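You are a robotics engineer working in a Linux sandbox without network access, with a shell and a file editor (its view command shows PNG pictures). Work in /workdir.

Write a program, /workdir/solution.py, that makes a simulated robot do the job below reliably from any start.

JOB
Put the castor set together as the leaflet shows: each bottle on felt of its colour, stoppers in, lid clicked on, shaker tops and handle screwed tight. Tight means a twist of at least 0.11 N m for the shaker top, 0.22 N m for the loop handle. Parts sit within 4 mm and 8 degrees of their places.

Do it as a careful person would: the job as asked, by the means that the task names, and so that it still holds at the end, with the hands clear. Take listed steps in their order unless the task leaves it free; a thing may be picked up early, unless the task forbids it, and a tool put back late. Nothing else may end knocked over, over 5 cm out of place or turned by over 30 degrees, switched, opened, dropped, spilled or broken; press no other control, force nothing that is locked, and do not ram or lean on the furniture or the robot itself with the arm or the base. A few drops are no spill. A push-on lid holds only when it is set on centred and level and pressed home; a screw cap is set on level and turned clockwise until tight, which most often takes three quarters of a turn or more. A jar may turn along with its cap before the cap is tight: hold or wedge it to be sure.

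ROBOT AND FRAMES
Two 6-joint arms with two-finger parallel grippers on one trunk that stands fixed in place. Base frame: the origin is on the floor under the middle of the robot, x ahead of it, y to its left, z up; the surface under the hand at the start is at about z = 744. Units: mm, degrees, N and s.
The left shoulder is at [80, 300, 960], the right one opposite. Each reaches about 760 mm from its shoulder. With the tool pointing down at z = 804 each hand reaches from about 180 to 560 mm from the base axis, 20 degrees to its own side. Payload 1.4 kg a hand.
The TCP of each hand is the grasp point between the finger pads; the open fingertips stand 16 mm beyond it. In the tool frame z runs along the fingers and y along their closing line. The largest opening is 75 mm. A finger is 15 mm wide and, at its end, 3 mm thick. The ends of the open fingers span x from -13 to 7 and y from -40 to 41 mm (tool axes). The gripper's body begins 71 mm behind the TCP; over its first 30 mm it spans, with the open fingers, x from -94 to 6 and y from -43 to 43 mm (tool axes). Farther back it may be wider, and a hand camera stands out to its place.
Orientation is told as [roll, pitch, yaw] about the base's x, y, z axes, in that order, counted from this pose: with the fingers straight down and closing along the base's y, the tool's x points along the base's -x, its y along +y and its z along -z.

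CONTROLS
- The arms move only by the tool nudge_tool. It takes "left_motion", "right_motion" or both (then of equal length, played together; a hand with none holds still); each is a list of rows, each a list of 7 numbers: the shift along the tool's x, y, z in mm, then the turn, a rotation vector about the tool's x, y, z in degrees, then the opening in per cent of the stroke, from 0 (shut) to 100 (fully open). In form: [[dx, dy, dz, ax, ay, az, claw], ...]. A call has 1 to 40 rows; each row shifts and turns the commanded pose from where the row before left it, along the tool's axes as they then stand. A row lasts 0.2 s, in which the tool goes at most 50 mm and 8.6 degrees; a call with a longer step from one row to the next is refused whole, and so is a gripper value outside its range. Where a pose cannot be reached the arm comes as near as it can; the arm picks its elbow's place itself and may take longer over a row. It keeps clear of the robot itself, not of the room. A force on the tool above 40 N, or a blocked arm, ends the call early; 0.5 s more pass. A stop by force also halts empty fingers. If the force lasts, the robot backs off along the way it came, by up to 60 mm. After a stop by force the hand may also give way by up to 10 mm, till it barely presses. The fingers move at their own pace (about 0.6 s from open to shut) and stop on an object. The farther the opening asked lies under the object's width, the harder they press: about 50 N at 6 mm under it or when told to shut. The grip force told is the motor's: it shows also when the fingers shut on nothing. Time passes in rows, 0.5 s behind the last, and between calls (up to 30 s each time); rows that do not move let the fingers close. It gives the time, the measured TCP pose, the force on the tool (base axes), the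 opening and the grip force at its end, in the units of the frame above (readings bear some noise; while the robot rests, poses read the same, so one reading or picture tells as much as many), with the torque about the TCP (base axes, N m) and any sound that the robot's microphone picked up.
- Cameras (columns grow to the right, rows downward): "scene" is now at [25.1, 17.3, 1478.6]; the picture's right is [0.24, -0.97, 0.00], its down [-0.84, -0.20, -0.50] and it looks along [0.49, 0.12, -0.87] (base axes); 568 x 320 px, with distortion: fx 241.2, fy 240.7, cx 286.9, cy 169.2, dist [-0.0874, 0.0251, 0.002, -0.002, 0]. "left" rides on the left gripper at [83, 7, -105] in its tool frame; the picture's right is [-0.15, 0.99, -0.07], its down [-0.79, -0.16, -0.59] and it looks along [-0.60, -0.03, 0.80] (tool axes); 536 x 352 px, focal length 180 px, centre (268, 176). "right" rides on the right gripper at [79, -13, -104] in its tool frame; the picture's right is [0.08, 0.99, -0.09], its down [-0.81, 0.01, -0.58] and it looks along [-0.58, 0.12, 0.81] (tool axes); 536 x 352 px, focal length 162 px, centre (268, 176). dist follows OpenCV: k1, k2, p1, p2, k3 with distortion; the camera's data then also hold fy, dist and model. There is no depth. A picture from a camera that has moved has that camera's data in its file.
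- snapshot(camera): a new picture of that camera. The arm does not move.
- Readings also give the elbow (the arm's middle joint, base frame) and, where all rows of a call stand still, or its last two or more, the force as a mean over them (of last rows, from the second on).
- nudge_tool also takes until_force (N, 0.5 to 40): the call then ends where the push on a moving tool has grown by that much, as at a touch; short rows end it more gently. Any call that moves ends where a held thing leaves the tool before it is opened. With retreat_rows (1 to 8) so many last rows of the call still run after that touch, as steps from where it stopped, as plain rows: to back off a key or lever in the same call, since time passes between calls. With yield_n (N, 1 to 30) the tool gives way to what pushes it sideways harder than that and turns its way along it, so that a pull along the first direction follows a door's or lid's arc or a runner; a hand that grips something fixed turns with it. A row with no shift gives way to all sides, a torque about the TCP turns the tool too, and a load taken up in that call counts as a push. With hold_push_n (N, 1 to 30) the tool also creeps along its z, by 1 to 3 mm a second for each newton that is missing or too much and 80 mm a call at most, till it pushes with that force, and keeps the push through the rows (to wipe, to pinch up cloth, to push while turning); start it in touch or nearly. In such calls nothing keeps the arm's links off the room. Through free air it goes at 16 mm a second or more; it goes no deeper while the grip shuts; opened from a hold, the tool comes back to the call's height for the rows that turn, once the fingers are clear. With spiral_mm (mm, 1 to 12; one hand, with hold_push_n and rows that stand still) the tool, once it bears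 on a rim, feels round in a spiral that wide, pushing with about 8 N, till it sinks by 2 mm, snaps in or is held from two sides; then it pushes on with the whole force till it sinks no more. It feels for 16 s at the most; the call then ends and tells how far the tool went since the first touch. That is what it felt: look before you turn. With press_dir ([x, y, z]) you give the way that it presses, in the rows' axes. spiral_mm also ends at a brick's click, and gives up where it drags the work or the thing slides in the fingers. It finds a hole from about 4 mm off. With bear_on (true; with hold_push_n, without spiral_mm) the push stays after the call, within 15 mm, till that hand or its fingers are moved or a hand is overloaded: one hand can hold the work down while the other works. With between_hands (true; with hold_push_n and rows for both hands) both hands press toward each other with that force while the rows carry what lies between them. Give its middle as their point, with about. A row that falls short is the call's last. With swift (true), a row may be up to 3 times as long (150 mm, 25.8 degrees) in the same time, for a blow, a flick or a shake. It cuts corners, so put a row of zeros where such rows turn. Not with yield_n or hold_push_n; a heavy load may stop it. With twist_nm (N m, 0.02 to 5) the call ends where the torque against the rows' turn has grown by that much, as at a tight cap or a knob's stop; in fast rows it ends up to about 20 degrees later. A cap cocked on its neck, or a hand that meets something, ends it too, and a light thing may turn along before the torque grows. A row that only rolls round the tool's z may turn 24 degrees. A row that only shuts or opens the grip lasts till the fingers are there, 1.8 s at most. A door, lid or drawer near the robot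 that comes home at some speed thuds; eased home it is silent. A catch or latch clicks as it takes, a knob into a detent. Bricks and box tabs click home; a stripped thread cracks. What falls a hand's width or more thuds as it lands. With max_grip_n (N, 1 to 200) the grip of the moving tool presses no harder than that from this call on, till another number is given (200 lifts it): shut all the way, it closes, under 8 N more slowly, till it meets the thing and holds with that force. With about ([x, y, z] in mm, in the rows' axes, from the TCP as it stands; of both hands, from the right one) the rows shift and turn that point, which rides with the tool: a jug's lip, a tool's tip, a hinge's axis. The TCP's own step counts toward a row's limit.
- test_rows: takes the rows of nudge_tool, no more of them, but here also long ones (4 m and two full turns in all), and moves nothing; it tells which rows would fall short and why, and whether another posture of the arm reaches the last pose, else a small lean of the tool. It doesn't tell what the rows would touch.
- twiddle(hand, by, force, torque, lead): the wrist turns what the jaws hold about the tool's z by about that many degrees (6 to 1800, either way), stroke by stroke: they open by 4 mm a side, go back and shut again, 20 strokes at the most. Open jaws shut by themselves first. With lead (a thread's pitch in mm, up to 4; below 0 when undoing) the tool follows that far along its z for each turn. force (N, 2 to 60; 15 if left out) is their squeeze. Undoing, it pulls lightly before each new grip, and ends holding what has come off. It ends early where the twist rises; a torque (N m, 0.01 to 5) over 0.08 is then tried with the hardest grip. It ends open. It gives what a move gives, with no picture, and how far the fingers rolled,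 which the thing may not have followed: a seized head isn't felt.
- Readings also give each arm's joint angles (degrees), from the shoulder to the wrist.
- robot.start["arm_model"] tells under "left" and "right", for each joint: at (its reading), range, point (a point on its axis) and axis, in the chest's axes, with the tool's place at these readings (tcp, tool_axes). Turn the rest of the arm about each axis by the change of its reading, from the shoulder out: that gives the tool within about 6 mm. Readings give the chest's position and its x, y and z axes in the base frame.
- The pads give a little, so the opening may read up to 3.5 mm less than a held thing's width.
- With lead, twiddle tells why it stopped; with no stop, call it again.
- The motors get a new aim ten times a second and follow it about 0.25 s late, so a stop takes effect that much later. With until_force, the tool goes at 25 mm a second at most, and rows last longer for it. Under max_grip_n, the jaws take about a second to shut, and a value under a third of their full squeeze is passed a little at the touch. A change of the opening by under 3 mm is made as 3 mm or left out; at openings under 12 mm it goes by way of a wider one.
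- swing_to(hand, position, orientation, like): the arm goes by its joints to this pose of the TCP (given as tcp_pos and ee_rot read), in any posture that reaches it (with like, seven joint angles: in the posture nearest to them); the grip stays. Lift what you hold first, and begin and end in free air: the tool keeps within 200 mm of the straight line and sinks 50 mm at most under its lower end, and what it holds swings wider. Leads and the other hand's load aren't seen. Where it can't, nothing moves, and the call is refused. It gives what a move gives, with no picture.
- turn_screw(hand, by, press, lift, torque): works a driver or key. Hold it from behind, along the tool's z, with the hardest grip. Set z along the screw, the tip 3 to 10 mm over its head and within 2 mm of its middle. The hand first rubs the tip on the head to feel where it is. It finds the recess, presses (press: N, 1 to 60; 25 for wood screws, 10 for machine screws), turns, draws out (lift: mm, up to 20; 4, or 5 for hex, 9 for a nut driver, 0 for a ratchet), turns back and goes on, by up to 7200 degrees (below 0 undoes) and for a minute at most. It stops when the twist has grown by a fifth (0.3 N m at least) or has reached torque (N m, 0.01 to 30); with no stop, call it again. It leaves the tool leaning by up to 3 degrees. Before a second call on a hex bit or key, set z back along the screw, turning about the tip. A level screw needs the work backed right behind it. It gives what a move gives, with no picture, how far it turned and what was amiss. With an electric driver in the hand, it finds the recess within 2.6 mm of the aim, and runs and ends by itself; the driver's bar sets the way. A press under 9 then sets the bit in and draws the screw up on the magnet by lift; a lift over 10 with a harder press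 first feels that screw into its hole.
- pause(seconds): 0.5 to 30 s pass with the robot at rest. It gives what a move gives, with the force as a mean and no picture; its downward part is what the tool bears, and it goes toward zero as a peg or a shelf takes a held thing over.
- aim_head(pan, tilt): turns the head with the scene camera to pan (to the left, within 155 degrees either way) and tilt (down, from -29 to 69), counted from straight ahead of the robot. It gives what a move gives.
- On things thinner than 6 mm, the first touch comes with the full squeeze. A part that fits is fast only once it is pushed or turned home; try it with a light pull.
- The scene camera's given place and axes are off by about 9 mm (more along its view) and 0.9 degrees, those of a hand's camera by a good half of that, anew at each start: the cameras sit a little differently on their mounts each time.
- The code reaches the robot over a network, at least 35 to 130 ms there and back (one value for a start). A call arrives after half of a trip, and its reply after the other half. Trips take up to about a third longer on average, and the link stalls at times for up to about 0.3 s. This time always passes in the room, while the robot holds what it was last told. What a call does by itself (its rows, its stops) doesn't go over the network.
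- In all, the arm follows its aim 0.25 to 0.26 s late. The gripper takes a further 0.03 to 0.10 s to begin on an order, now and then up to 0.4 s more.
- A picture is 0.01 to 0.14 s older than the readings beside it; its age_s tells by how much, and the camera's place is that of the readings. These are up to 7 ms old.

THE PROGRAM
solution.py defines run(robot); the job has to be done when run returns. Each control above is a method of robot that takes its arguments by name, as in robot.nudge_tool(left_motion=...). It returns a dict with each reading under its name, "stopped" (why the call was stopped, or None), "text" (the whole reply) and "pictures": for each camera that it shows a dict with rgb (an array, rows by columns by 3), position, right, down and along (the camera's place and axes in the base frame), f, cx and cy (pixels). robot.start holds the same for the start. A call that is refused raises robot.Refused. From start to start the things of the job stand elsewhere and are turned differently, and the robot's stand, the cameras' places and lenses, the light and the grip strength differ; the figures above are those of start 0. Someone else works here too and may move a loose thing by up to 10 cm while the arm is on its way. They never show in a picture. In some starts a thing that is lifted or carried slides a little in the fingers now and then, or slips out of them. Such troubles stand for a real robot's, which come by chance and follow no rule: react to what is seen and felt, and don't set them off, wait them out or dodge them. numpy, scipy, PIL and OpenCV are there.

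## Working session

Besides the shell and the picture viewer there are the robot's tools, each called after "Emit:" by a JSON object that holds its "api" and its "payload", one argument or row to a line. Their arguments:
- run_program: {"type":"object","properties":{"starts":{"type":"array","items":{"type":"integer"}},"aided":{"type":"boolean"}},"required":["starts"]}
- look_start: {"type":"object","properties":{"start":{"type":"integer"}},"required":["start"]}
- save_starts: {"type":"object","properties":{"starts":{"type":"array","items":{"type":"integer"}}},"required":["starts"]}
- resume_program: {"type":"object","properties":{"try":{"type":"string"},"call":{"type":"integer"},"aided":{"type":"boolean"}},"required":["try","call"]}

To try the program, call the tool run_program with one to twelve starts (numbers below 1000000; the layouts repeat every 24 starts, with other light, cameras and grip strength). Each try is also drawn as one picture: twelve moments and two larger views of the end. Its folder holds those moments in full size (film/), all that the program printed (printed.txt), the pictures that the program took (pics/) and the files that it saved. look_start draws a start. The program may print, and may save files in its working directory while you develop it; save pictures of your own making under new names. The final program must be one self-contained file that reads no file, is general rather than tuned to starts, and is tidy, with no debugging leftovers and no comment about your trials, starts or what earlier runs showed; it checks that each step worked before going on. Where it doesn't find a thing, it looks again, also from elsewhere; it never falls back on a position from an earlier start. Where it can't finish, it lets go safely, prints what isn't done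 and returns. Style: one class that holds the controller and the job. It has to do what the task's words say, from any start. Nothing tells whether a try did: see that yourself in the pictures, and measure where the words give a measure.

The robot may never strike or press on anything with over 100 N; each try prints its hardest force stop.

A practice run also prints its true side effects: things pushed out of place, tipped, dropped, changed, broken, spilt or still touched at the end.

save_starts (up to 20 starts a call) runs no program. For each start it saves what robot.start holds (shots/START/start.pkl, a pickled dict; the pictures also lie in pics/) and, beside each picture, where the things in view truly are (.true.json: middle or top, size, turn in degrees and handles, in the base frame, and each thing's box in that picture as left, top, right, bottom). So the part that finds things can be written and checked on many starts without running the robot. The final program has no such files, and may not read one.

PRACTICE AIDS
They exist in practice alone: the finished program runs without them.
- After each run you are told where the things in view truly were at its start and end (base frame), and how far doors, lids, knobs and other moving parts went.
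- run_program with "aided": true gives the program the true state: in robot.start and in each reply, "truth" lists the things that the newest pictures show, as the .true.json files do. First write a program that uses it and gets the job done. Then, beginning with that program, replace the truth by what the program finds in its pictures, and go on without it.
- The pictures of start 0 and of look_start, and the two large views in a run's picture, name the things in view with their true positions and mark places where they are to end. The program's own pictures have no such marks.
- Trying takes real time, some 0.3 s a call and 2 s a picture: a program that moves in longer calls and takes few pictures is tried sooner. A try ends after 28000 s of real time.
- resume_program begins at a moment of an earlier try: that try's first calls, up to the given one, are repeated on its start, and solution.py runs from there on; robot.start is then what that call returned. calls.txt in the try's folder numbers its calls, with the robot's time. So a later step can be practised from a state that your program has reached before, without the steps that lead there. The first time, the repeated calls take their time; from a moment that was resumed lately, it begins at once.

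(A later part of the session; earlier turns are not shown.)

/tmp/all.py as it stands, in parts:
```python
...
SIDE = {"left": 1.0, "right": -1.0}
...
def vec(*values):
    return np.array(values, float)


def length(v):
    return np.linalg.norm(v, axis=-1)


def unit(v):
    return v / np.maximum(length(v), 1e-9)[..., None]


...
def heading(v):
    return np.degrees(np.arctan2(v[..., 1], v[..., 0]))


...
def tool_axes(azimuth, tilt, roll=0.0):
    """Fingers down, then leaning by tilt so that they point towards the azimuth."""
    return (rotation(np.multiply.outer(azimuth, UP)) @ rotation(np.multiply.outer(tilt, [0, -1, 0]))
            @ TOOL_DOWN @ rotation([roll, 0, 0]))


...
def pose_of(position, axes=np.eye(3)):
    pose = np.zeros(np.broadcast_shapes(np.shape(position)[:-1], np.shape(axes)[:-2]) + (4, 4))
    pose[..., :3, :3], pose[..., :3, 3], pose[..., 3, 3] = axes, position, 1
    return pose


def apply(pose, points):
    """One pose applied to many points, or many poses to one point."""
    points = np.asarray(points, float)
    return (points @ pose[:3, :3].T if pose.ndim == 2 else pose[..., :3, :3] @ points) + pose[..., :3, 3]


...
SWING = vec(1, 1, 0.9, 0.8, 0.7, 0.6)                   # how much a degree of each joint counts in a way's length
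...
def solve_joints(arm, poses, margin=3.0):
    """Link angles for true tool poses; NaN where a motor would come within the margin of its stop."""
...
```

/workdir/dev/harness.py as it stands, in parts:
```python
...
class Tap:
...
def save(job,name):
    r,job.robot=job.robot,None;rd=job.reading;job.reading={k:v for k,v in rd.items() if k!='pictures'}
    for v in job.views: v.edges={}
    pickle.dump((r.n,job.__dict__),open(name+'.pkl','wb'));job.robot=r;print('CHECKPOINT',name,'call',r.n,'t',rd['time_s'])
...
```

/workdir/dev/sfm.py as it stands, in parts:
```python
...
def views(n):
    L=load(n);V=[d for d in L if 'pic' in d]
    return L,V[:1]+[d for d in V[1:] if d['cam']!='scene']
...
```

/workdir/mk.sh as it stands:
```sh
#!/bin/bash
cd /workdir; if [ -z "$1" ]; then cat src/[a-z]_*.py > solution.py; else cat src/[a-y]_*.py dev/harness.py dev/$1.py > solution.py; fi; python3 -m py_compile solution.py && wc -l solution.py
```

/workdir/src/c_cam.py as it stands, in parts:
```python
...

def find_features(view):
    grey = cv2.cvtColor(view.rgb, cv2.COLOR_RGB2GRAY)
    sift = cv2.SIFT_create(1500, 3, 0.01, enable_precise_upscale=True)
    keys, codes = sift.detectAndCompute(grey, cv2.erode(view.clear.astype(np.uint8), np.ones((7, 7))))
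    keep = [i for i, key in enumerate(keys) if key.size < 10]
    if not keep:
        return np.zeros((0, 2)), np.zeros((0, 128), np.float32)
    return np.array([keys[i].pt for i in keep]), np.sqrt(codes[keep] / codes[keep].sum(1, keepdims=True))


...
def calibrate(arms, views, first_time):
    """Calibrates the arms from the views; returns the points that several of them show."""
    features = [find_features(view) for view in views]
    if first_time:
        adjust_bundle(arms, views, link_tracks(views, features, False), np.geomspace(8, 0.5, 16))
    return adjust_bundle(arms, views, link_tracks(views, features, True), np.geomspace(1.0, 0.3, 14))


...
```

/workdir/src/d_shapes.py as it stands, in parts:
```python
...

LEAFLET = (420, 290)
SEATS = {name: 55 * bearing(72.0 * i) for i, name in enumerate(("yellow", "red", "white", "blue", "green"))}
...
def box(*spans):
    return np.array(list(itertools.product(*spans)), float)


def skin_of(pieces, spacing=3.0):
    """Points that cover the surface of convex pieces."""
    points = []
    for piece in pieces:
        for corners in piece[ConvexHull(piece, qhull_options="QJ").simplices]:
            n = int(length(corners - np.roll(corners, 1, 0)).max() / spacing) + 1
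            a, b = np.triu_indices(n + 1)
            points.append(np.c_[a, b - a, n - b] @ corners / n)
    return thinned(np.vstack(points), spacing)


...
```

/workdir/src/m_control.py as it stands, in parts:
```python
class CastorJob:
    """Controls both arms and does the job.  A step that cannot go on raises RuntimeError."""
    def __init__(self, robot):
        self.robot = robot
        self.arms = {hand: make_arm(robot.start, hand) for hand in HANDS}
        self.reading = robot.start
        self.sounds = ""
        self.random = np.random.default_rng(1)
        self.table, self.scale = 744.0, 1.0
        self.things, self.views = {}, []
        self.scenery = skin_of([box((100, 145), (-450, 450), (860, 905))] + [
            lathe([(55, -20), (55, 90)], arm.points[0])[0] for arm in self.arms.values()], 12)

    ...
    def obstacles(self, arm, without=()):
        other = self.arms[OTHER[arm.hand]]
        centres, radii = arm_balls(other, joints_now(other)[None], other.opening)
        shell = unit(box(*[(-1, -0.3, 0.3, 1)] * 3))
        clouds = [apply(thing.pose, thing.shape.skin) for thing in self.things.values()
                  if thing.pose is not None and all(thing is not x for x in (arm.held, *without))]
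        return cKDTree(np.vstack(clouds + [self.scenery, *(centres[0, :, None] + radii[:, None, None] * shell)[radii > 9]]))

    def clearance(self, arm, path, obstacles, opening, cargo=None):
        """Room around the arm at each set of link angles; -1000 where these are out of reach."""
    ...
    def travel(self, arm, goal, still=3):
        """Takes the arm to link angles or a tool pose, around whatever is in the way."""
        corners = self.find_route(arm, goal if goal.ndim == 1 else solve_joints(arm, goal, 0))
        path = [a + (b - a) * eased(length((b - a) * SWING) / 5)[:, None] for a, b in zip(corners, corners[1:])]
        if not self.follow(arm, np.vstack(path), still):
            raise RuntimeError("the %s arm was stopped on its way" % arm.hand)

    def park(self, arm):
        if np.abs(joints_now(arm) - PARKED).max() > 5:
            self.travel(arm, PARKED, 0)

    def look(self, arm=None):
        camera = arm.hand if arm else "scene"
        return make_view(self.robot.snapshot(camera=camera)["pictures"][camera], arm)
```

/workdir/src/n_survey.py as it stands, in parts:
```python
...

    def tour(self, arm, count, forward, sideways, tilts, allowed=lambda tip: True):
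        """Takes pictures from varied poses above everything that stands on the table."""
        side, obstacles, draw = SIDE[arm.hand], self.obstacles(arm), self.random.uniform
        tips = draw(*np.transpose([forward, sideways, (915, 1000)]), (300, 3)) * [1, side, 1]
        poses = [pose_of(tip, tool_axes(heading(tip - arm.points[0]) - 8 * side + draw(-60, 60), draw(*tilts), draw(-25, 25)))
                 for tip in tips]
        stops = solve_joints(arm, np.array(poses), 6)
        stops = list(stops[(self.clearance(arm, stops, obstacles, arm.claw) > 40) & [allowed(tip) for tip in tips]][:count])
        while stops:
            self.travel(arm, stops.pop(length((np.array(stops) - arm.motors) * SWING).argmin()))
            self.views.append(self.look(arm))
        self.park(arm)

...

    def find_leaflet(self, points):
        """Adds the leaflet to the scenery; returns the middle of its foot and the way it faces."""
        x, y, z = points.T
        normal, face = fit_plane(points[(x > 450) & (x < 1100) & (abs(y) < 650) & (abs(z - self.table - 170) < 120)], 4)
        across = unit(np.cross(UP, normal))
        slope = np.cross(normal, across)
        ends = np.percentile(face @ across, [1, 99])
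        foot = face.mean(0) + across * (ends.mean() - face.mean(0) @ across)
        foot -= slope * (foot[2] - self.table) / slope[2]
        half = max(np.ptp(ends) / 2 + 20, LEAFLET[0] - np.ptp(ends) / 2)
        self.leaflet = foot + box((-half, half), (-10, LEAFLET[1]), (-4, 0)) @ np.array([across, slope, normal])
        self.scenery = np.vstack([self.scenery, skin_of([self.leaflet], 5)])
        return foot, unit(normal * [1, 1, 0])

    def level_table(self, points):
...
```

```bash
cd /workdir && python3 - <<'E'
p='src/n_survey.py';s=open(p).read()
i=s.index('    def tour(');j=s.index('    def find_leaflet')
s=s[:i]+'''    def tour(self, arm, count, spots, forward, tilts):
        """Takes pictures of the spots from varied poses above everything that stands on the table."""
        draw = self.random.uniform
        tips = draw(*np.transpose([forward, (-70, 460), (915, 1000)]), (400, 3)) * [1, SIDE[arm.hand], 1]
        poses = np.array([pose_of(tip, tool_axes(heading(tip - arm.points[0]) + draw(-75, 75), draw(*tilts), draw(-25, 25)))
                          for tip in tips])
        stops = solve_joints(arm, poses, 6)
        free = (self.clearance(arm, stops, self.obstacles(arm), arm.claw) > 40) & (tips @ self.back[:3] > self.back[3])
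        seen, chosen = sum(sight(view.tool, spots) for view in self.views), []
        for rivals in np.array_split(np.nonzero(free)[0][:3 * count], count):
            if len(rivals):
                best = max(rivals, key=lambda i: np.sum(sight(poses[i], spots) / (0.5 + seen) ** 2))
                seen = seen + sight(poses[best], spots)
                chosen.append(stops[best])
        while chosen:
            self.travel(arm, chosen.pop(length((np.array(chosen) - arm.motors) * SWING).argmin()))
            self.views.append(self.look(arm))
        self.park(arm)

    def survey(self):
        """Calibrates the arms, first from close by and then from as far out as the leaflet allows."""
        arms, spots = list(self.arms.values()), spread(WORK_AREA, 40, self.table)
        for arm in arms:
            self.park(arm)
        for arm in arms:
            self.tour(arm, 16, spots, (290, 460), (-20, 30))
        self.find_leaflet(calibrate(arms, self.views, True)[0])
        for arm in arms:
            self.tour(arm, 8, spots, (470, 680), (0, 45))
        points, self.n = calibrate(arms, self.views, False)
        return points

'''+s[j:]
s=s.replace("        return foot, unit(normal * [1, 1, 0])\n","        front = unit(normal * [1, 1, 0])\n        self.back = np.r_[front, front @ foot + 30]\n")
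s=s.replace('"""Adds the leaflet to the scenery; returns the middle of its foot and the way it faces."""','"""Adds the leaflet to the scenery; its line marks the back of the table."""')
open(p,'w').write(s)
p='src/m_control.py';s=open(p).read()
s=s.replace("        self.things, self.views = {}, []\n","        self.things, self.views = {}, []\n        self.back = vec(-1, 0, 0, -500)\n")
open(p,'w').write(s)
p='src/c_cam.py';s=open(p).read()
s=s.replace("def find_features(",'''def sight(tool, spots):
    """Roughly how well a hand's camera shows spots; its fingers hide one side of the picture."""
    x, y, z = (apply(inverse(tool), spots) - [80, 0, -105]).T
    distance = np.sqrt(x * x + y * y + z * z)
    return (x < 0.1 * z) & (x > -0.8 * z) & (abs(y) < 0.7 * distance) * np.minimum(280 / distance, 1) ** 2


def find_features(''')
open(p,'w').write(s)
p='src/d_shapes.py';s=open(p).read()
s=s.replace("def skin_of(",'''def spread(area, step, z):
    """A level grid over an area given by its lower and upper corner."""
    return box(*[np.arange(low, high + 1e-6, step) for low, high in zip(*area)], [z])


def skin_of(''').replace("LEAFLET =","WORK_AREA = ((210, -520), (830, 660))\nLEAFLET =")
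open(p,'w').write(s)
E
cat > dev/e13.py <<'E'
def run(robot):
    s=CastorJob(Tap(robot));t0=time.time()
    s.W=s.survey();s.views.append(s.look());print(np.sort(s.n)[[0,3,24]],round(t0%10000),round(time.time()-t0));save(s,'cal')
E
./mk.sh e13
```

```text
1138 solution.py
```

Emit:
{"api": "run_program", "payload": {
  "starts": [2,4,5,6,7,10,13,14,18,20,22,23],
  "aided": true
}}

```text
start 2: the program crashed; ended at 8 s after 2 calls; force stops 0; side effects: none; picture: runs/021_start2/film.png
truly, at the start (base frame, mm): castor stand middle [446.0, 106.0, 790.0], turned -90.0 degrees; bottle frame middle [347.0, -108.0, 763.0], turned 115.0 degrees; red vinegar bottle middle [653.0, 85.0, 801.0], turned -26.0 degrees; yellow oil bottle middle [623.0, 448.0, 801.0], turned 76.0 degrees; green pepper shaker middle [281.0, 149.0, 794.0], turned 9.0 degrees; white salt shaker middle [409.0, 297.0, 794.0], turned -140.0 degrees; blue mustard jar middle [460.0, 403.0, 790.0], turned -79.0 degrees; glass stopper middle [518.0, 271.0, 771.0], turned -130.0 degrees; glass stopper middle [617.0, 44.0, 771.0], turned -177.0 degrees; shaker top middle [675.0, 386.0, 761.0], turned -149.0 degrees; shaker top middle [532.0, 548.0, 761.0], turned -159.0 degrees; mustard lid middle [446.0, 518.0, 766.0], turned -106.0 degrees; loop handle middle [565.0, -262.0, 763.0], turned 46.0 degrees; stopper holder middle [488.0, -135.0, 763.0], turned -83.0 degrees
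truly, at the end (base frame, mm): castor stand middle [446.0, 106.0, 790.0], turned -90.0 degrees; bottle frame middle [347.0, -108.0, 763.0], turned 115.0 degrees; red vinegar bottle middle [653.0, 85.0, 801.0], turned -26.0 degrees; yellow oil bottle middle [623.0, 448.0, 801.0], turned 76.0 degrees; green pepper shaker middle [281.0, 149.0, 794.0], turned 9.0 degrees; white salt shaker middle [409.0, 297.0, 794.0], turned -140.0 degrees; blue mustard jar middle [460.0, 403.0, 790.0], turned -79.0 degrees; glass stopper middle [518.0, 271.0, 771.0], turned -130.0 degrees; glass stopper middle [617.0, 44.0, 771.0], turned -177.0 degrees; shaker top middle [675.0, 386.0, 761.0], turned -149.0 degrees; shaker top middle [532.0, 548.0, 761.0], turned -159.0 degrees; mustard lid middle [446.0, 518.0, 766.0], turned -106.0 degrees; loop handle middle [565.0, -262.0, 763.0], turned 46.0 degrees
Traceback (most recent call last):
  File "solution.py", line 1138, in run
    s.W=s.survey();s.views.append(s.look());print(np.sort(s.n)[[0,3,24]],round(t0%10000),round(time.time()-t0));save(s,'cal')
        ~~~~~~~~^^
  File "solution.py", line 1040, in survey
    self.tour(arm, 16, spots, (290, 460), (-20, 30))
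    ~~~~~~~~~^^^^^^^^^^^^^^^^^^^^^^^^^^^^^^^^^^^^^^^
  File "solution.py", line 1026, in tour
    best = max(rivals, key=lambda i: np.sum(sight(poses[i], spots) / (0.5 + seen) ** 2))
  File "solution.py", line 1026, in <lambda>
    best = max(rivals, key=lambda i: np.sum(sight(poses[i], spots) / (0.5 + seen) ** 2))
                                            ~~~~~^^^^^^^^^^^^^^^^^
  File "solution.py", line 419, in sight
    return (x < 0.1 * z) & (x > -0.8 * z) & (abs(y) < 0.7 * distance) * np.minimum(280 / distance, 1) ** 2
           ~~~~~~~~~~~~~~~~~~~~~~~~~~~~~~~^~~~~~~~~~~~~~~~~~~~~~~~~~~~~~~~~~~~~~~~~~~~~~~~~~~~~~~~~~~~~~~~
TypeError: ufunc 'bitwise_and' not supported for the input types, and the inputs could not be safely coerced to any supported types according to the casting rule ''safe''

start 4: the program crashed; ended at 7 s after 2 calls; force stops 0; side effects: none; picture: runs/021_start4/film.png
truly, at the start (base frame, mm): castor stand middle [457.0, 10.0, 779.0], turned -108.0 degrees; bottle frame middle [344.0, -222.0, 749.0], turned 82.0 degrees; red vinegar bottle middle [469.0, 209.0, 791.0], turned -149.0 degrees; yellow oil bottle middle [355.0, 98.0, 791.0], turned 76.0 degrees; green pepper shaker middle [359.0, 269.0, 783.0], turned 55.0 degrees; white salt shaker middle [647.0, 283.0, 783.0], turned -48.0 degrees; blue mustard jar middle [567.0, 279.0, 779.0], turned -55.0 degrees; glass stopper middle [464.0, -351.0, 758.0], turned -142.0 degrees; glass stopper middle [574.0, -275.0, 758.0], turned 49.0 degrees; shaker top middle [320.0, 12.0, 747.0], turned 66.0 degrees; shaker top middle [609.0, 467.0, 747.0], turned -10.0 degrees; mustard lid middle [440.0, 413.0, 752.0], turned -116.0 degrees; loop handle middle [563.0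, -161.0, 750.0], turned 99.0 degrees; stopper holder middle [496.0, -220.0, 749.0], turned -90.0 degrees
truly, at the end (base frame, mm): castor stand middle [457.0, 10.0, 779.0], turned -108.0 degrees; bottle frame middle [344.0, -222.0, 749.0], turned 82.0 degrees; red vinegar bottle middle [469.0, 209.0, 791.0], turned -149.0 degrees; yellow oil bottle middle [355.0, 98.0, 791.0], turned 76.0 degrees; green pepper shaker middle [359.0, 269.0, 783.0], turned 55.0 degrees; white salt shaker middle [647.0, 283.0, 783.0], turned -48.0 degrees; blue mustard jar middle [567.0, 279.0, 779.0], turned -55.0 degrees; glass stopper middle [464.0, -351.0, 758.0], turned -142.0 degrees; glass stopper middle [574.0, -275.0, 758.0], turned 49.0 degrees; shaker top middle [320.0, 12.0, 747.0], turned 66.0 degrees; shaker top middle [609.0, 467.0, 747.0], turned -10.0 degrees; mustard lid middle [440.0, 413.0, 752.0], turned -116.0 degrees; loop handle middle [563.0, -161.0, 750.0], turned 99.0 degrees
Traceback (most recent call last):
  File "solution.py", line 1138, in run
    s.W=s.survey();s.views.append(s.look());print(np.sort(s.n)[[0,3,24]],round(t0%10000),round(time.time()-t0));save(s,'cal')
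        ~~~~~~~~^^
  File "solution.py", line 1040, in survey
    self.tour(arm, 16, spots, (290, 460), (-20, 30))
    ~~~~~~~~~^^^^^^^^^^^^^^^^^^^^^^^^^^^^^^^^^^^^^^^
  File "solution.py", line 1026, in tour
    best = max(rivals, key=lambda i: np.sum(sight(poses[i], spots) / (0.5 + seen) ** 2))
  File "solution.py", line 1026, in <lambda>
    best = max(rivals, key=lambda i: np.sum(sight(poses[i], spots) / (0.5 + seen) ** 2))
                                            ~~~~~^^^^^^^^^^^^^^^^^
  File "solution.py", line 419, in sight
    return (x < 0.1 * z) & (x > -0.8 * z) & (abs(y) < 0.7 * distance) * np.minimum(280 / distance, 1) ** 2
           ~~~~~~~~~~~~~~~~~~~~~~~~~~~~~~~^~~~~~~~~~~~~~~~~~~~~~~~~~~~~~~~~~~~~~~~~~~~~~~~~~~~~~~~~~~~~~~~
TypeError: ufunc 'bitwise_and' not supported for the input types, and the inputs could not be safely coerced to any supported types according to the casting rule ''safe''

start 5: the program crashed; ended at 8 s after 2 calls; force stops 0; side effects: none; picture: runs/021_start5/film.png
truly, at the start (base frame, mm): castor stand middle [573.0, 48.0, 776.0], turned 173.0 degrees; bottle frame middle [339.0, -133.0, 747.0], turned -111.0 degrees; red vinegar bottle middle [414.0, 320.0, 787.0], turned 109.0 degrees; yellow oil bottle middle [574.0, 240.0, 787.0], turned 180.0 degrees; green pepper shaker middle [580.0, 483.0, 780.0], turned 161.0 degrees; white salt shaker middle [349.0, 150.0, 780.0], turned 17.0 degrees; blue mustard jar middle [511.0, 263.0, 775.0], turned 85.0 degrees; glass stopper middle [568.0, -330.0, 755.0], turned -48.0 degrees; glass stopper middle [461.0, -178.0, 755.0], turned -169.0 degrees; shaker top middle [391.0, 34.0, 744.0], turned 15.0 degrees; shaker top middle [377.0, 417.0,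 744.0], turned 27.0 degrees; mustard lid middle [331.0, 205.0, 749.0], turned 68.0 degrees; loop handle middle [601.0, -190.0, 745.0], turned -34.0 degrees; stopper holder middle [528.0, -219.0, 747.0], turned -98.0 degrees
truly, at the end (base frame, mm): castor stand middle [573.0, 48.0, 776.0], turned 173.0 degrees; bottle frame middle [339.0, -133.0, 747.0], turned -111.0 degrees; red vinegar bottle middle [414.0, 320.0, 787.0], turned 109.0 degrees; yellow oil bottle middle [574.0, 240.0, 787.0], turned 180.0 degrees; green pepper shaker middle [580.0, 483.0, 780.0], turned 161.0 degrees; white salt shaker middle [349.0, 150.0, 780.0], turned 17.0 degrees; blue mustard jar middle [511.0, 263.0, 775.0], turned 85.0 degrees; glass stopper middle [568.0, -330.0, 755.0], turned -48.0 degrees; glass stopper middle [461.0, -178.0, 755.0], turned -169.0 degrees; shaker top middle [391.0, 34.0, 744.0], turned 15.0 degrees; shaker top middle [377.0, 417.0, 744.0], turned 27.0 degrees; mustard lid middle [331.0, 205.0, 749.0], turned 68.0 degrees; loop handle middle [601.0, -190.0, 745.0], turned -34.0 degrees
Traceback (most recent call last):
  File "solution.py", line 1138, in run
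    s.W=s.survey();s.views.append(s.look());print(np.sort(s.n)[[0,3,24]],round(t0%10000),round(time.time()-t0));save(s,'cal')
        ~~~~~~~~^^
  File "solution.py", line 1040, in survey
    self.tour(arm, 16, spots, (290, 460), (-20, 30))
    ~~~~~~~~~^^^^^^^^^^^^^^^^^^^^^^^^^^^^^^^^^^^^^^^
  File "solution.py", line 1026, in tour
    best = max(rivals, key=lambda i: np.sum(sight(poses[i], spots) / (0.5 + seen) ** 2))
  File "solution.py", line 1026, in <lambda>
    best = max(rivals, key=lambda i: np.sum(sight(poses[i], spots) / (0.5 + seen) ** 2))
                                            ~~~~~^^^^^^^^^^^^^^^^^
  File "solution.py", line 419, in sight
    return (x < 0.1 * z) & (x > -0.8 * z) & (abs(y) < 0.7 * distance) * np.minimum(280 / distance, 1) ** 2
           ~~~~~~~~~~~~~~~~~~~~~~~~~~~~~~~^~~~~~~~~~~~~~~~~~~~~~~~~~~~~~~~~~~~~~~~~~~~~~~~~~~~~~~~~~~~~~~~
TypeError: ufunc 'bitwise_and' not supported for the input types, and the inputs could not be safely coerced to any supported types according to the casting rule ''safe''

start 6: the program crashed; ended at 8 s after 2 calls; force stops 0; side effects: none; picture: runs/021_start6/film.png
truly, at the start (base frame, mm): castor stand middle [534.0, 76.0, 772.0], turned -113.0 degrees; bottle frame middle [375.0, -208.0, 745.0], turned -114.0 degrees; red vinegar bottle middle [325.0, 344.0, 782.0], turned 108.0 degrees; yellow oil bottle middle [392.0, 402.0, 782.0], turned 39.0 degrees; green pepper shaker middle [365.0, 156.0, 776.0], turned 3.0 degrees; white salt shaker middle [527.0, 306.0, 776.0], turned -142.0 degrees; blue mustard jar middle [402.0, 283.0, 772.0], turned 40.0 degrees; glass stopper middle [525.0, 221.0, 753.0], turned 80.0 degrees; glass stopper middle [645.0, -126.0, 753.0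], turned 124.0 degrees; shaker top middle [447.0, 239.0, 743.0], turned -43.0 degrees; shaker top middle [314.0, 193.0, 743.0], turned -45.0 degrees; mustard lid middle [327.0, 458.0, 748.0], turned 24.0 degrees; loop handle middle [533.0, -166.0, 745.0], turned 150.0 degrees; stopper holder middle [588.0, -171.0, 745.0], turned -87.0 degrees
truly, at the end (base frame, mm): castor stand middle [534.0, 76.0, 772.0], turned -113.0 degrees; bottle frame middle [375.0, -208.0, 745.0], turned -114.0 degrees; red vinegar bottle middle [325.0, 344.0, 782.0], turned 108.0 degrees; yellow oil bottle middle [392.0, 402.0, 782.0], turned 39.0 degrees; green pepper shaker middle [365.0, 156.0, 776.0], turned 3.0 degrees; white salt shaker middle [527.0, 306.0, 776.0], turned -142.0 degrees; blue mustard jar middle [402.0, 283.0, 772.0], turned 40.0 degrees; glass stopper middle [525.0, 221.0, 753.0], turned 80.0 degrees; glass stopper middle [645.0, -126.0, 753.0], turned 124.0 degrees; shaker top middle [447.0, 239.0, 743.0], turned -43.0 degrees; shaker top middle [314.0, 193.0, 743.0], turned -45.0 degrees; mustard lid middle [327.0, 458.0, 748.0], turned 24.0 degrees; loop handle middle [533.0, -166.0, 745.0], turned 150.0 degrees
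Traceback (most recent call last):
  File "solution.py", line 1138, in run
    s.W=s.survey();s.views.append(s.look());print(np.sort(s.n)[[0,3,24]],round(t0%10000),round(time.time()-t0));save(s,'cal')
        ~~~~~~~~^^
  File "solution.py", line 1040, in survey
    self.tour(arm, 16, spots, (290, 460), (-20, 30))
    ~~~~~~~~~^^^^^^^^^^^^^^^^^^^^^^^^^^^^^^^^^^^^^^^
  File "solution.py", line 1026, in tour
    best = max(rivals, key=lambda i: np.sum(sight(poses[i], spots) / (0.5 + seen) ** 2))
  File "solution.py", line 1026, in <lambda>
    best = max(rivals, key=lambda i: np.sum(sight(poses[i], spots) / (0.5 + seen) ** 2))
                                            ~~~~~^^^^^^^^^^^^^^^^^
  File "solution.py", line 419, in sight
    return (x < 0.1 * z) & (x > -0.8 * z) & (abs(y) < 0.7 * distance) * np.minimum(280 / distance, 1) ** 2
           ~~~~~~~~~~~~~~~~~~~~~~~~~~~~~~~^~~~~~~~~~~~~~~~~~~~~~~~~~~~~~~~~~~~~~~~~~~~~~~~~~~~~~~~~~~~~~~~
TypeError: ufunc 'bitwise_and' not supported for the input types, and the inputs could not be safely coerced to any supported types according to the casting rule ''safe''

start 7: the program crashed; ended at 6 s after 2 calls; force stops 0; side effects: none; picture: runs/021_start7/film.png
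truly, at the start (base frame, mm): castor stand middle [474.0, 142.0, 790.0], turned 100.0 degrees; bottle frame middle [479.0, -206.0, 763.0], turned 25.0 degrees; red vinegar bottle middle [603.0, 169.0, 800.0], turned 108.0 degrees; yellow oil bottle middle [479.0, 373.0, 800.0], turned 139.0 degrees; green pepper shaker middle [544.0, 308.0, 793.0], turned -124.0 degrees; white salt shaker middle [663.0, 102.0, 793.0], turned 92.0 degrees; blue mustard jar middle [491.0, 447.0, 789.0], turned -91.0 degrees; glass stopper middle [563.0, -76.0, 771.0], turned -56.0 degrees; glass stopper middle [694.0, -181.0, 771.0], turned 112.0 degrees; shaker top middle [571.0, 364.0, 761.0], turned -180.0 degrees; shaker top middle [391.0, 387.0, 761.0], turned -169.0 degrees; mustard lid middle [406.0, 267.0, 766.0], turned -3.0 degrees; loop handle middle [517.0, 15.0, 760.0], turned 62.0 degrees
truly, at the end (base frame, mm): castor stand middle [474.0, 142.0, 790.0], turned 100.0 degrees; bottle frame middle [479.0, -206.0, 763.0], turned 25.0 degrees; red vinegar bottle middle [603.0, 169.0, 800.0], turned 108.0 degrees; yellow oil bottle middle [479.0, 373.0, 800.0], turned 139.0 degrees; green pepper shaker middle [544.0, 308.0, 793.0], turned -124.0 degrees; white salt shaker middle [663.0, 102.0, 793.0], turned 92.0 degrees; blue mustard jar middle [491.0, 447.0, 789.0], turned -91.0 degrees; glass stopper middle [563.0, -76.0, 771.0], turned -56.0 degrees; glass stopper middle [694.0, -181.0, 771.0], turned 112.0 degrees; shaker top middle [571.0, 364.0, 761.0], turned -180.0 degrees; shaker top middle [391.0, 387.0, 761.0], turned -169.0 degrees; mustard lid middle [406.0, 267.0, 766.0], turned -3.0 degrees; loop handle middle [517.0, 15.0, 760.0], turned 62.0 degrees
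Traceback (most recent call last):
  File "solution.py", line 1138, in run
    s.W=s.survey();s.views.append(s.look());print(np.sort(s.n)[[0,3,24]],round(t0%10000),round(time.time()-t0));save(s,'cal')
        ~~~~~~~~^^
  File "solution.py", line 1040, in survey
    self.tour(arm, 16, spots, (290, 460), (-20, 30))
    ~~~~~~~~~^^^^^^^^^^^^^^^^^^^^^^^^^^^^^^^^^^^^^^^
  File "solution.py", line 1026, in tour
    best = max(rivals, key=lambda i: np.sum(sight(poses[i], spots) / (0.5 + seen) ** 2))
  File "solution.py", line 1026, in <lambda>
    best = max(rivals, key=lambda i: np.sum(sight(poses[i], spots) / (0.5 + seen) ** 2))
                                            ~~~~~^^^^^^^^^^^^^^^^^
  File "solution.py", line 419, in sight
    return (x < 0.1 * z) & (x > -0.8 * z) & (abs(y) < 0.7 * distance) * np.minimum(280 / distance, 1) ** 2
           ~~~~~~~~~~~~~~~~~~~~~~~~~~~~~~~^~~~~~~~~~~~~~~~~~~~~~~~~~~~~~~~~~~~~~~~~~~~~~~~~~~~~~~~~~~~~~~~
TypeError: ufunc 'bitwise_and' not supported for the input types, and the inputs could not be safely coerced to any supported types according to the casting rule ''safe''

start 10: the program crashed; ended at 9 s after 2 calls; force stops 0; side effects: none; picture: runs/021_start10/film.png
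truly, at the start (base frame, mm): castor stand middle [394.0, 204.0, 781.0], turned -165.0 degrees; bottle frame middle [405.0, -44.0, 754.0], turned -79.0 degrees; red vinegar bottle middle [347.0, 432.0, 792.0], turned -154.0 degrees; yellow oil bottle middle [619.0, 469.0, 792.0], turned 7.0 degrees; green pepper shaker middle [554.0, 220.0, 785.0], turned 61.0 degrees; white salt shaker middle [581.0, 296.0, 785.0], turned 42.0 degrees; blue mustard jar middle [408.0, 601.0, 781.0], turned -81.0 degrees; glass stopper middle [565.0, 150.0, 762.0], turned -106.0 degrees; glass stopper middle [678.0, 62.0, 762.0], turned -78.0 degrees; shaker top middle [262.0, 352.0, 752.0], turned 164.0 degrees; shaker top middle [298.0, 608.0, 752.0], turned 88.0 degrees; mustard lid middle [288.0, 413.0, 756.0], turned 46.0 degrees; loop handle middle [460.0, -170.0, 750.0], turned -13.0 degrees; stopper holder middle [631.0, -38.0, 754.0], turned -20.0 degrees
truly, at the end (base frame, mm): castor stand middle [394.0, 204.0, 781.0], turned -165.0 degrees; bottle frame middle [405.0, -44.0, 754.0], turned -79.0 degrees; red vinegar bottle middle [347.0, 432.0, 792.0], turned -154.0 degrees; yellow oil bottle middle [619.0, 469.0, 792.0], turned 7.0 degrees; green pepper shaker middle [554.0, 220.0, 785.0], turned 61.0 degrees; white salt shaker middle [581.0, 296.0, 785.0], turned 42.0 degrees; blue mustard jar middle [408.0, 601.0, 781.0], turned -81.0 degrees; glass stopper middle [565.0, 150.0, 762.0], turned -106.0 degrees; glass stopper middle [678.0, 62.0, 762.0], turned -78.0 degrees; shaker top middle [262.0, 352.0, 752.0], turned 164.0 degrees; shaker top middle [298.0, 608.0, 752.0], turned 88.0 degrees; mustard lid middle [288.0, 413.0, 756.0], turned 46.0 degrees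; loop handle middle [460.0, -170.0, 750.0], turned -13.0 degrees
Traceback (most recent call last):
  File "solution.py", line 1138, in run
    s.W=s.survey();s.views.append(s.look());print(np.sort(s.n)[[0,3,24]],round(t0%10000),round(time.time()-t0));save(s,'cal')
        ~~~~~~~~^^
  File "solution.py", line 1040, in survey
    self.tour(arm, 16, spots, (290, 460), (-20, 30))
    ~~~~~~~~~^^^^^^^^^^^^^^^^^^^^^^^^^^^^^^^^^^^^^^^
  File "solution.py", line 1026, in tour
    best = max(rivals, key=lambda i: np.sum(sight(poses[i], spots) / (0.5 + seen) ** 2))
  File "solution.py", line 1026, in <lambda>
    best = max(rivals, key=lambda i: np.sum(sight(poses[i], spots) / (0.5 + seen) ** 2))
                                            ~~~~~^^^^^^^^^^^^^^^^^
  File "solution.py", line 419, in sight
    return (x < 0.1 * z) & (x > -0.8 * z) & (abs(y) < 0.7 * distance) * np.minimum(280 / distance, 1) ** 2
           ~~~~~~~~~~~~~~~~~~~~~~~~~~~~~~~^~~~~~~~~~~~~~~~~~~~~~~~~~~~~~~~~~~~~~~~~~~~~~~~~~~~~~~~~~~~~~~~
TypeError: ufunc 'bitwise_and' not supported for the input types, and the inputs could not be safely coerced to any supported types according to the casting rule ''safe''

start 13: the program crashed; ended at 8 s after 2 calls; force stops 0; side effects: none; picture: runs/021_start13/film.png
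truly, at the start (base frame, mm): castor stand middle [457.0, 62.0, 772.0], turned -102.0 degrees; bottle frame middle [367.0, -260.0, 746.0], turned 43.0 degrees; red vinegar bottle middle [312.0, 426.0, 782.0], turned 173.0 degrees; yellow oil bottle middle [553.0, 188.0, 782.0], turned 177.0 degrees; green pepper shaker middle [316.0, 257.0, 775.0], turned 30.0 degrees; white salt shaker middle [564.0, 425.0, 775.0], turned -153.0 degrees; blue mustard jar middle [523.0, 235.0, 771.0], turned -47.0 degrees; glass stopper middle [610.0, 92.0, 753.0], turned 23.0 degrees; glass stopper middle [622.0, -181.0, 753.0], turned 72.0 degrees; shaker top middle [631.0, 274.0, 744.0], turned -119.0 degrees; shaker top middle [313.0, 77.0, 744.0], turned -32.0 degrees; mustard lid middle [452.0, 259.0, 748.0], turned -8.0 degrees; loop handle middle [602.0, -256.0, 746.0], turned 122.0 degrees; stopper holder middle [559.0, -201.0, 746.0], turned -93.0 degrees
truly, at the end (base frame, mm): castor stand middle [457.0, 62.0, 772.0], turned -102.0 degrees; bottle frame middle [367.0, -260.0, 746.0], turned 43.0 degrees; red vinegar bottle middle [312.0, 426.0, 782.0], turned 173.0 degrees; yellow oil bottle middle [553.0, 188.0, 782.0], turned 177.0 degrees; green pepper shaker middle [316.0, 257.0, 775.0], turned 30.0 degrees; white salt shaker middle [564.0, 425.0, 775.0], turned -153.0 degrees; blue mustard jar middle [523.0, 235.0, 771.0], turned -47.0 degrees; glass stopper middle [610.0, 92.0, 753.0], turned 23.0 degrees; glass stopper middle [622.0, -181.0, 753.0], turned 72.0 degrees; shaker top middle [631.0, 274.0, 744.0], turned -119.0 degrees; shaker top middle [313.0, 77.0, 744.0], turned -32.0 degrees; mustard lid middle [452.0, 259.0, 748.0], turned -8.0 degrees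; loop handle middle [602.0, -256.0, 746.0], turned 122.0 degrees
Traceback (most recent call last):
  File "solution.py", line 1138, in run
    s.W=s.survey();s.views.append(s.look());print(np.sort(s.n)[[0,3,24]],round(t0%10000),round(time.time()-t0));save(s,'cal')
        ~~~~~~~~^^
  File "solution.py", line 1040, in survey
    self.tour(arm, 16, spots, (290, 460), (-20, 30))
    ~~~~~~~~~^^^^^^^^^^^^^^^^^^^^^^^^^^^^^^^^^^^^^^^
  File "solution.py", line 1026, in tour
    best = max(rivals, key=lambda i: np.sum(sight(poses[i], spots) / (0.5 + seen) ** 2))
  File "solution.py", line 1026, in <lambda>
    best = max(rivals, key=lambda i: np.sum(sight(poses[i], spots) / (0.5 + seen) ** 2))
                                            ~~~~~^^^^^^^^^^^^^^^^^
  File "solution.py", line 419, in sight
    return (x < 0.1 * z) & (x > -0.8 * z) & (abs(y) < 0.7 * distance) * np.minimum(280 / distance, 1) ** 2
           ~~~~~~~~~~~~~~~~~~~~~~~~~~~~~~~^~~~~~~~~~~~~~~~~~~~~~~~~~~~~~~~~~~~~~~~~~~~~~~~~~~~~~~~~~~~~~~~
TypeError: ufunc 'bitwise_and' not supported for the input types, and the inputs could not be safely coerced to any supported types according to the casting rule ''safe''

start 14: the program crashed; ended at 9 s after 2 calls; force stops 0; side effects: none; picture: runs/021_start14/film.png
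truly, at the start (base frame, mm): castor stand middle [423.0, 263.0, 781.0], turned -172.0 degrees; bottle frame middle [349.0, 49.0, 753.0], turned -106.0 degrees; red vinegar bottle middle [258.0, 454.0, 792.0], turned -69.0 degrees; yellow oil bottle middle [439.0, 476.0, 792.0], turned -12.0 degrees; green pepper shaker middle [262.0, 314.0, 784.0], turned 76.0 degrees; white salt shaker middle [324.0, 537.0, 784.0], turned -12.0 degrees; blue mustard jar middle [637.0, 514.0, 780.0], turned -68.0 degrees; glass stopper middle [233.0, 199.0, 761.0], turned -81.0 degrees; glass stopper middle [575.0, -12.0, 761.0], turned 41.0 degrees; shaker top middle [501.0, 549.0, 751.0], turned 168.0 degrees; shaker top middle [301.0, 244.0, 751.0], turned -43.0 degrees; mustard lid middle [521.0, 618.0, 755.0], turned 93.0 degrees; loop handle middle [483.0, -54.0, 750.0], turned 12.0 degrees; stopper holder middle [528.0, -39.0, 753.0], turned -81.0 degrees
truly, at the end (base frame, mm): castor stand middle [423.0, 263.0, 781.0], turned -172.0 degrees; bottle frame middle [349.0, 49.0, 753.0], turned -106.0 degrees; red vinegar bottle middle [258.0, 454.0, 792.0], turned -69.0 degrees; yellow oil bottle middle [439.0, 476.0, 792.0], turned -12.0 degrees; green pepper shaker middle [262.0, 314.0, 784.0], turned 76.0 degrees; white salt shaker middle [324.0, 537.0, 784.0], turned -12.0 degrees; blue mustard jar middle [637.0, 514.0, 780.0], turned -68.0 degrees; glass stopper middle [233.0, 199.0, 761.0], turned -81.0 degrees; glass stopper middle [575.0, -12.0, 761.0], turned 41.0 degrees; shaker top middle [501.0, 549.0, 751.0], turned 168.0 degrees; shaker top middle [301.0, 244.0, 751.0], turned -43.0 degrees; mustard lid middle [521.0, 618.0, 755.0], turned 93.0 degrees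; loop handle middle [483.0, -54.0, 750.0], turned 12.0 degrees
Traceback (most recent call last):
  File "solution.py", line 1138, in run
    s.W=s.survey();s.views.append(s.look());print(np.sort(s.n)[[0,3,24]],round(t0%10000),round(time.time()-t0));save(s,'cal')
        ~~~~~~~~^^
  File "solution.py", line 1040, in survey
    self.tour(arm, 16, spots, (290, 460), (-20, 30))
    ~~~~~~~~~^^^^^^^^^^^^^^^^^^^^^^^^^^^^^^^^^^^^^^^
  File "solution.py", line 1026, in tour
    best = max(rivals, key=lambda i: np.sum(sight(poses[i], spots) / (0.5 + seen) ** 2))
  File "solution.py", line 1026, in <lambda>
    best = max(rivals, key=lambda i: np.sum(sight(poses[i], spots) / (0.5 + seen) ** 2))
                                            ~~~~~^^^^^^^^^^^^^^^^^
  File "solution.py", line 419, in sight
    return (x < 0.1 * z) & (x > -0.8 * z) & (abs(y) < 0.7 * distance) * np.minimum(280 / distance, 1) ** 2
           ~~~~~~~~~~~~~~~~~~~~~~~~~~~~~~~^~~~~~~~~~~~~~~~~~~~~~~~~~~~~~~~~~~~~~~~~~~~~~~~~~~~~~~~~~~~~~~~
TypeError: ufunc 'bitwise_and' not supported for the input types, and the inputs could not be safely coerced to any supported types according to the casting rule ''safe''

start 18: the program crashed; ended at 7 s after 2 calls; force stops 0; side effects: none; picture: runs/021_start18/film.png
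truly, at the start (base frame, mm): castor stand middle [477.0, -39.0, 778.0], turned -101.0 degrees; bottle frame middle [357.0, -226.0, 750.0], turned 4.0 degrees; red vinegar bottle middle [438.0, 212.0, 789.0], turned 105.0 degrees; yellow oil bottle middle [528.0, 289.0, 789.0], turned 178.0 degrees; green pepper shaker middle [713.0, 55.0, 782.0], turned 158.0 degrees; white salt shaker middle [338.0, 79.0, 782.0], turned -109.0 degrees; blue mustard jar middle [510.0, 179.0, 777.0], turned -74.0 degrees; glass stopper middle [547.0, -198.0, 758.0], turned -76.0 degrees; glass stopper middle [561.0, -447.0, 758.0], turned 70.0 degrees; shaker top middle [324.0, -35.0, 747.0], turned 76.0 degrees; shaker top middle [412.0, 374.0, 747.0], turned -154.0 degrees; mustard lid middle [373.0, 301.0, 752.0], turned 156.0 degrees; loop handle middle [612.0, -308.0, 746.0], turned -7.0 degrees; stopper holder middle [499.0, -304.0, 750.0], turned -85.0 degrees; leaflet middle [383.0, 806.0, 868.0], turned 173.0 degrees
truly, at the end (base frame, mm): castor stand middle [477.0, -39.0, 778.0], turned -101.0 degrees; bottle frame middle [357.0, -226.0, 750.0], turned 4.0 degrees; red vinegar bottle middle [438.0, 212.0, 789.0], turned 105.0 degrees; yellow oil bottle middle [528.0, 289.0, 789.0], turned 178.0 degrees; green pepper shaker middle [713.0, 55.0, 782.0], turned 158.0 degrees; white salt shaker middle [338.0, 79.0, 782.0], turned -109.0 degrees; blue mustard jar middle [510.0, 179.0, 777.0], turned -74.0 degrees; glass stopper middle [547.0, -198.0, 758.0], turned -76.0 degrees; glass stopper middle [561.0, -447.0, 758.0], turned 70.0 degrees; shaker top middle [324.0, -35.0, 747.0], turned 76.0 degrees; shaker top middle [412.0, 374.0, 747.0], turned -154.0 degrees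; mustard lid middle [373.0, 301.0, 752.0], turned 156.0 degrees; loop handle middle [612.0, -308.0, 746.0], turned -7.0 degrees
Traceback (most recent call last):
  File "solution.py", line 1138, in run
    s.W=s.survey();s.views.append(s.look());print(np.sort(s.n)[[0,3,24]],round(t0%10000),round(time.time()-t0));save(s,'cal')
        ~~~~~~~~^^
  File "solution.py", line 1040, in survey
    self.tour(arm, 16, spots, (290, 460), (-20, 30))
    ~~~~~~~~~^^^^^^^^^^^^^^^^^^^^^^^^^^^^^^^^^^^^^^^
  File "solution.py", line 1026, in tour
    best = max(rivals, key=lambda i: np.sum(sight(poses[i], spots) / (0.5 + seen) ** 2))
  File "solution.py", line 1026, in <lambda>
    best = max(rivals, key=lambda i: np.sum(sight(poses[i], spots) / (0.5 + seen) ** 2))
                                            ~~~~~^^^^^^^^^^^^^^^^^
  File "solution.py", line 419, in sight
    return (x < 0.1 * z) & (x > -0.8 * z) & (abs(y) < 0.7 * distance) * np.minimum(280 / distance, 1) ** 2
           ~~~~~~~~~~~~~~~~~~~~~~~~~~~~~~~^~~~~~~~~~~~~~~~~~~~~~~~~~~~~~~~~~~~~~~~~~~~~~~~~~~~~~~~~~~~~~~~
TypeError: ufunc 'bitwise_and' not supported for the input types, and the inputs could not be safely coerced to any supported types according to the casting rule ''safe''

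start 20: the program crashed; ended at 7 s after 2 calls; force stops 0; side effects: none; picture: runs/021_start20/film.png
truly, at the start (base frame, mm): castor stand middle [484.0, -133.0, 778.0], turned -99.0 degrees; bottle frame middle [684.0, -325.0, 750.0], turned -91.0 degrees; red vinegar bottle middle [557.0, 293.0, 788.0], turned -18.0 degrees; yellow oil bottle middle [713.0, 96.0, 788.0], turned 136.0 degrees; green pepper shaker middle [525.0, 78.0, 781.0], turned 102.0 degrees; white salt shaker middle [688.0, 204.0, 781.0], turned 18.0 degrees; blue mustard jar middle [485.0, 193.0, 777.0], turned 161.0 degrees; glass stopper middle [702.0, -120.0, 758.0], turned -137.0 degrees; glass stopper middle [531.0, -455.0, 758.0], turned -128.0 degrees; shaker top middle [464.0, 273.0, 748.0], turned 55.0 degrees; shaker top middle [733.0, 305.0, 748.0], turned 144.0 degrees; mustard lid middle [440.0, 43.0, 753.0], turned -44.0 degrees; loop handle middle [389.0, -354.0, 751.0], turned -126.0 degrees; stopper holder middle [456.0, -347.0, 750.0], turned 56.0 degrees; leaflet middle [460.0, 785.0, 869.0], turned 173.0 degrees
truly, at the end (base frame, mm): castor stand middle [484.0, -133.0, 778.0], turned -99.0 degrees; bottle frame middle [684.0, -325.0, 750.0], turned -91.0 degrees; red vinegar bottle middle [557.0, 293.0, 788.0], turned -18.0 degrees; yellow oil bottle middle [713.0, 96.0, 788.0], turned 136.0 degrees; green pepper shaker middle [525.0, 78.0, 781.0], turned 102.0 degrees; white salt shaker middle [688.0, 204.0, 781.0], turned 18.0 degrees; blue mustard jar middle [485.0, 193.0, 777.0], turned 161.0 degrees; glass stopper middle [702.0, -120.0, 758.0], turned -137.0 degrees; glass stopper middle [531.0, -455.0, 758.0], turned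 -128.0 degrees; shaker top middle [464.0, 273.0, 748.0], turned 55.0 degrees; shaker top middle [733.0, 305.0, 748.0], turned 144.0 degrees; mustard lid middle [440.0, 43.0, 753.0], turned -44.0 degrees; loop handle middle [389.0, -354.0, 751.0], turned -126.0 degrees
Traceback (most recent call last):
  File "solution.py", line 1138, in run
    s.W=s.survey();s.views.append(s.look());print(np.sort(s.n)[[0,3,24]],round(t0%10000),round(time.time()-t0));save(s,'cal')
        ~~~~~~~~^^
  File "solution.py", line 1040, in survey
    self.tour(arm, 16, spots, (290, 460), (-20, 30))
    ~~~~~~~~~^^^^^^^^^^^^^^^^^^^^^^^^^^^^^^^^^^^^^^^
  File "solution.py", line 1026, in tour
    best = max(rivals, key=lambda i: np.sum(sight(poses[i], spots) / (0.5 + seen) ** 2))
  File "solution.py", line 1026, in <lambda>
    best = max(rivals, key=lambda i: np.sum(sight(poses[i], spots) / (0.5 + seen) ** 2))
                                            ~~~~~^^^^^^^^^^^^^^^^^
  File "solution.py", line 419, in sight
    return (x < 0.1 * z) & (x > -0.8 * z) & (abs(y) < 0.7 * distance) * np.minimum(280 / distance, 1) ** 2
           ~~~~~~~~~~~~~~~~~~~~~~~~~~~~~~~^~~~~~~~~~~~~~~~~~~~~~~~~~~~~~~~~~~~~~~~~~~~~~~~~~~~~~~~~~~~~~~~
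TypeError: ufunc 'bitwise_and' not supported for the input types, and the inputs could not be safely coerced to any supported types according to the casting rule ''safe''

start 22: the program crashed; ended at 8 s after 2 calls; force stops 0; side effects: none; picture: runs/021_start22/film.png
truly, at the start (base frame, mm): castor stand middle [484.0, 196.0, 782.0], turned -8.0 degrees; bottle frame middle [427.0, -120.0, 752.0], turned 54.0 degrees; red vinegar bottle middle [335.0, 288.0, 793.0], turned -141.0 degrees; yellow oil bottle middle [312.0, 195.0, 793.0], turned -21.0 degrees; green pepper shaker middle [415.0, 471.0, 785.0], turned -63.0 degrees; white salt shaker middle [523.0, 519.0, 785.0], turned -104.0 degrees; blue mustard jar middle [489.0, 428.0, 781.0], turned 173.0 degrees; glass stopper middle [638.0, -43.0, 761.0], turned 86.0 degrees; glass stopper middle [541.0, -14.0, 774.0], turned -15.0 degrees; shaker top middle [304.0, 85.0, 750.0], turned 68.0 degrees; shaker top middle [325.0, 412.0, 750.0], turned 111.0 degrees; mustard lid middle [340.0, 22.0, 755.0], turned 121.0 degrees; loop handle middle [608.0, 34.0, 753.0], turned 170.0 degrees; stopper holder middle [603.0, -85.0, 752.0], turned -60.0 degrees
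truly, at the end (base frame, mm): castor stand middle [484.0, 196.0, 782.0], turned -8.0 degrees; bottle frame middle [427.0, -120.0, 752.0], turned 54.0 degrees; red vinegar bottle middle [335.0, 288.0, 793.0], turned -141.0 degrees; yellow oil bottle middle [312.0, 195.0, 793.0], turned -21.0 degrees; green pepper shaker middle [415.0, 471.0, 785.0], turned -63.0 degrees; white salt shaker middle [523.0, 519.0, 785.0], turned -104.0 degrees; blue mustard jar middle [489.0, 428.0, 781.0], turned 173.0 degrees; glass stopper middle [638.0, -43.0, 761.0], turned 86.0 degrees; glass stopper middle [541.0, -14.0, 774.0], turned -15.0 degrees; shaker top middle [304.0, 85.0, 750.0], turned 68.0 degrees; shaker top middle [325.0, 412.0, 750.0], turned 111.0 degrees; mustard lid middle [340.0, 22.0, 755.0], turned 121.0 degrees; loop handle middle [608.0, 34.0, 753.0], turned 170.0 degrees
Traceback (most recent call last):
  File "solution.py", line 1138, in run
    s.W=s.survey();s.views.append(s.look());print(np.sort(s.n)[[0,3,24]],round(t0%10000),round(time.time()-t0));save(s,'cal')
        ~~~~~~~~^^
  File "solution.py", line 1040, in survey
    self.tour(arm, 16, spots, (290, 460), (-20, 30))
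    ~~~~~~~~~^^^^^^^^^^^^^^^^^^^^^^^^^^^^^^^^^^^^^^^
  File "solution.py", line 1026, in tour
    best = max(rivals, key=lambda i: np.sum(sight(poses[i], spots) / (0.5 + seen) ** 2))
  File "solution.py", line 1026, in <lambda>
    best = max(rivals, key=lambda i: np.sum(sight(poses[i], spots) / (0.5 + seen) ** 2))
                                            ~~~~~^^^^^^^^^^^^^^^^^
  File "solution.py", line 419, in sight
    return (x < 0.1 * z) & (x > -0.8 * z) & (abs(y) < 0.7 * distance) * np.minimum(280 / distance, 1) ** 2
           ~~~~~~~~~~~~~~~~~~~~~~~~~~~~~~~^~~~~~~~~~~~~~~~~~~~~~~~~~~~~~~~~~~~~~~~~~~~~~~~~~~~~~~~~~~~~~~~
TypeError: ufunc 'bitwise_and' not supported for the input types, and the inputs could not be safely coerced to any supported types according to the casting rule ''safe''

start 23: the program crashed; ended at 8 s after 2 calls; force stops 0; side effects: none; picture: runs/021_start23/film.png
truly, at the start (base frame, mm): castor stand middle [374.0, 155.0, 790.0], turned 26.0 degrees; bottle frame middle [372.0, -142.0, 760.0], turned -91.0 degrees; red vinegar bottle middle [555.0, 344.0, 801.0], turned -61.0 degrees; yellow oil bottle middle [259.0, 521.0, 801.0], turned -52.0 degrees; green pepper shaker middle [374.0, 443.0, 794.0], turned 58.0 degrees; white salt shaker middle [298.0, 337.0, 794.0], turned -32.0 degrees; blue mustard jar middle [406.0, 322.0, 789.0], turned 17.0 degrees; glass stopper middle [599.0, -172.0, 769.0], turned 0.0 degrees; glass stopper middle [563.0, 113.0, 769.0], turned -125.0 degrees; shaker top middle [454.0, 463.0, 758.0], turned 138.0 degrees; shaker top middle [254.0, 393.0, 758.0], turned 31.0 degrees; mustard lid middle [354.0, 545.0, 763.0], turned -94.0 degrees; loop handle middle [398.0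, -266.0, 757.0], turned 27.0 degrees; stopper holder middle [513.0, -127.0, 760.0], turned -86.0 degrees
truly, at the end (base frame, mm): castor stand middle [374.0, 155.0, 790.0], turned 26.0 degrees; bottle frame middle [372.0, -142.0, 760.0], turned -91.0 degrees; red vinegar bottle middle [555.0, 344.0, 801.0], turned -61.0 degrees; yellow oil bottle middle [259.0, 521.0, 801.0], turned -52.0 degrees; green pepper shaker middle [374.0, 443.0, 794.0], turned 58.0 degrees; white salt shaker middle [298.0, 337.0, 794.0], turned -32.0 degrees; blue mustard jar middle [406.0, 322.0, 789.0], turned 17.0 degrees; glass stopper middle [599.0, -172.0, 769.0], turned 0.0 degrees; glass stopper middle [563.0, 113.0, 769.0], turned -125.0 degrees; shaker top middle [454.0, 463.0, 758.0], turned 138.0 degrees; shaker top middle [254.0, 393.0, 758.0], turned 31.0 degrees; mustard lid middle [354.0, 545.0, 763.0], turned -94.0 degrees; loop handle middle [398.0, -266.0, 757.0], turned 27.0 degrees
Traceback (most recent call last):
  File "solution.py", line 1138, in run
    s.W=s.survey();s.views.append(s.look());print(np.sort(s.n)[[0,3,24]],round(t0%10000),round(time.time()-t0));save(s,'cal')
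        ~~~~~~~~^^
  File "solution.py", line 1040, in survey
    self.tour(arm, 16, spots, (290, 460), (-20, 30))
    ~~~~~~~~~^^^^^^^^^^^^^^^^^^^^^^^^^^^^^^^^^^^^^^^
  File "solution.py", line 1026, in tour
    best = max(rivals, key=lambda i: np.sum(sight(poses[i], spots) / (0.5 + seen) ** 2))
  File "solution.py", line 1026, in <lambda>
    best = max(rivals, key=lambda i: np.sum(sight(poses[i], spots) / (0.5 + seen) ** 2))
                                            ~~~~~^^^^^^^^^^^^^^^^^
  File "solution.py", line 419, in sight
    return (x < 0.1 * z) & (x > -0.8 * z) & (abs(y) < 0.7 * distance) * np.minimum(280 / distance, 1) ** 2
           ~~~~~~~~~~~~~~~~~~~~~~~~~~~~~~~^~~~~~~~~~~~~~~~~~~~~~~~~~~~~~~~~~~~~~~~~~~~~~~~~~~~~~~~~~~~~~~~
TypeError: ufunc 'bitwise_and' not supported for the input types, and the inputs could not be safely coerced to any supported types according to the casting rule ''safe''
```

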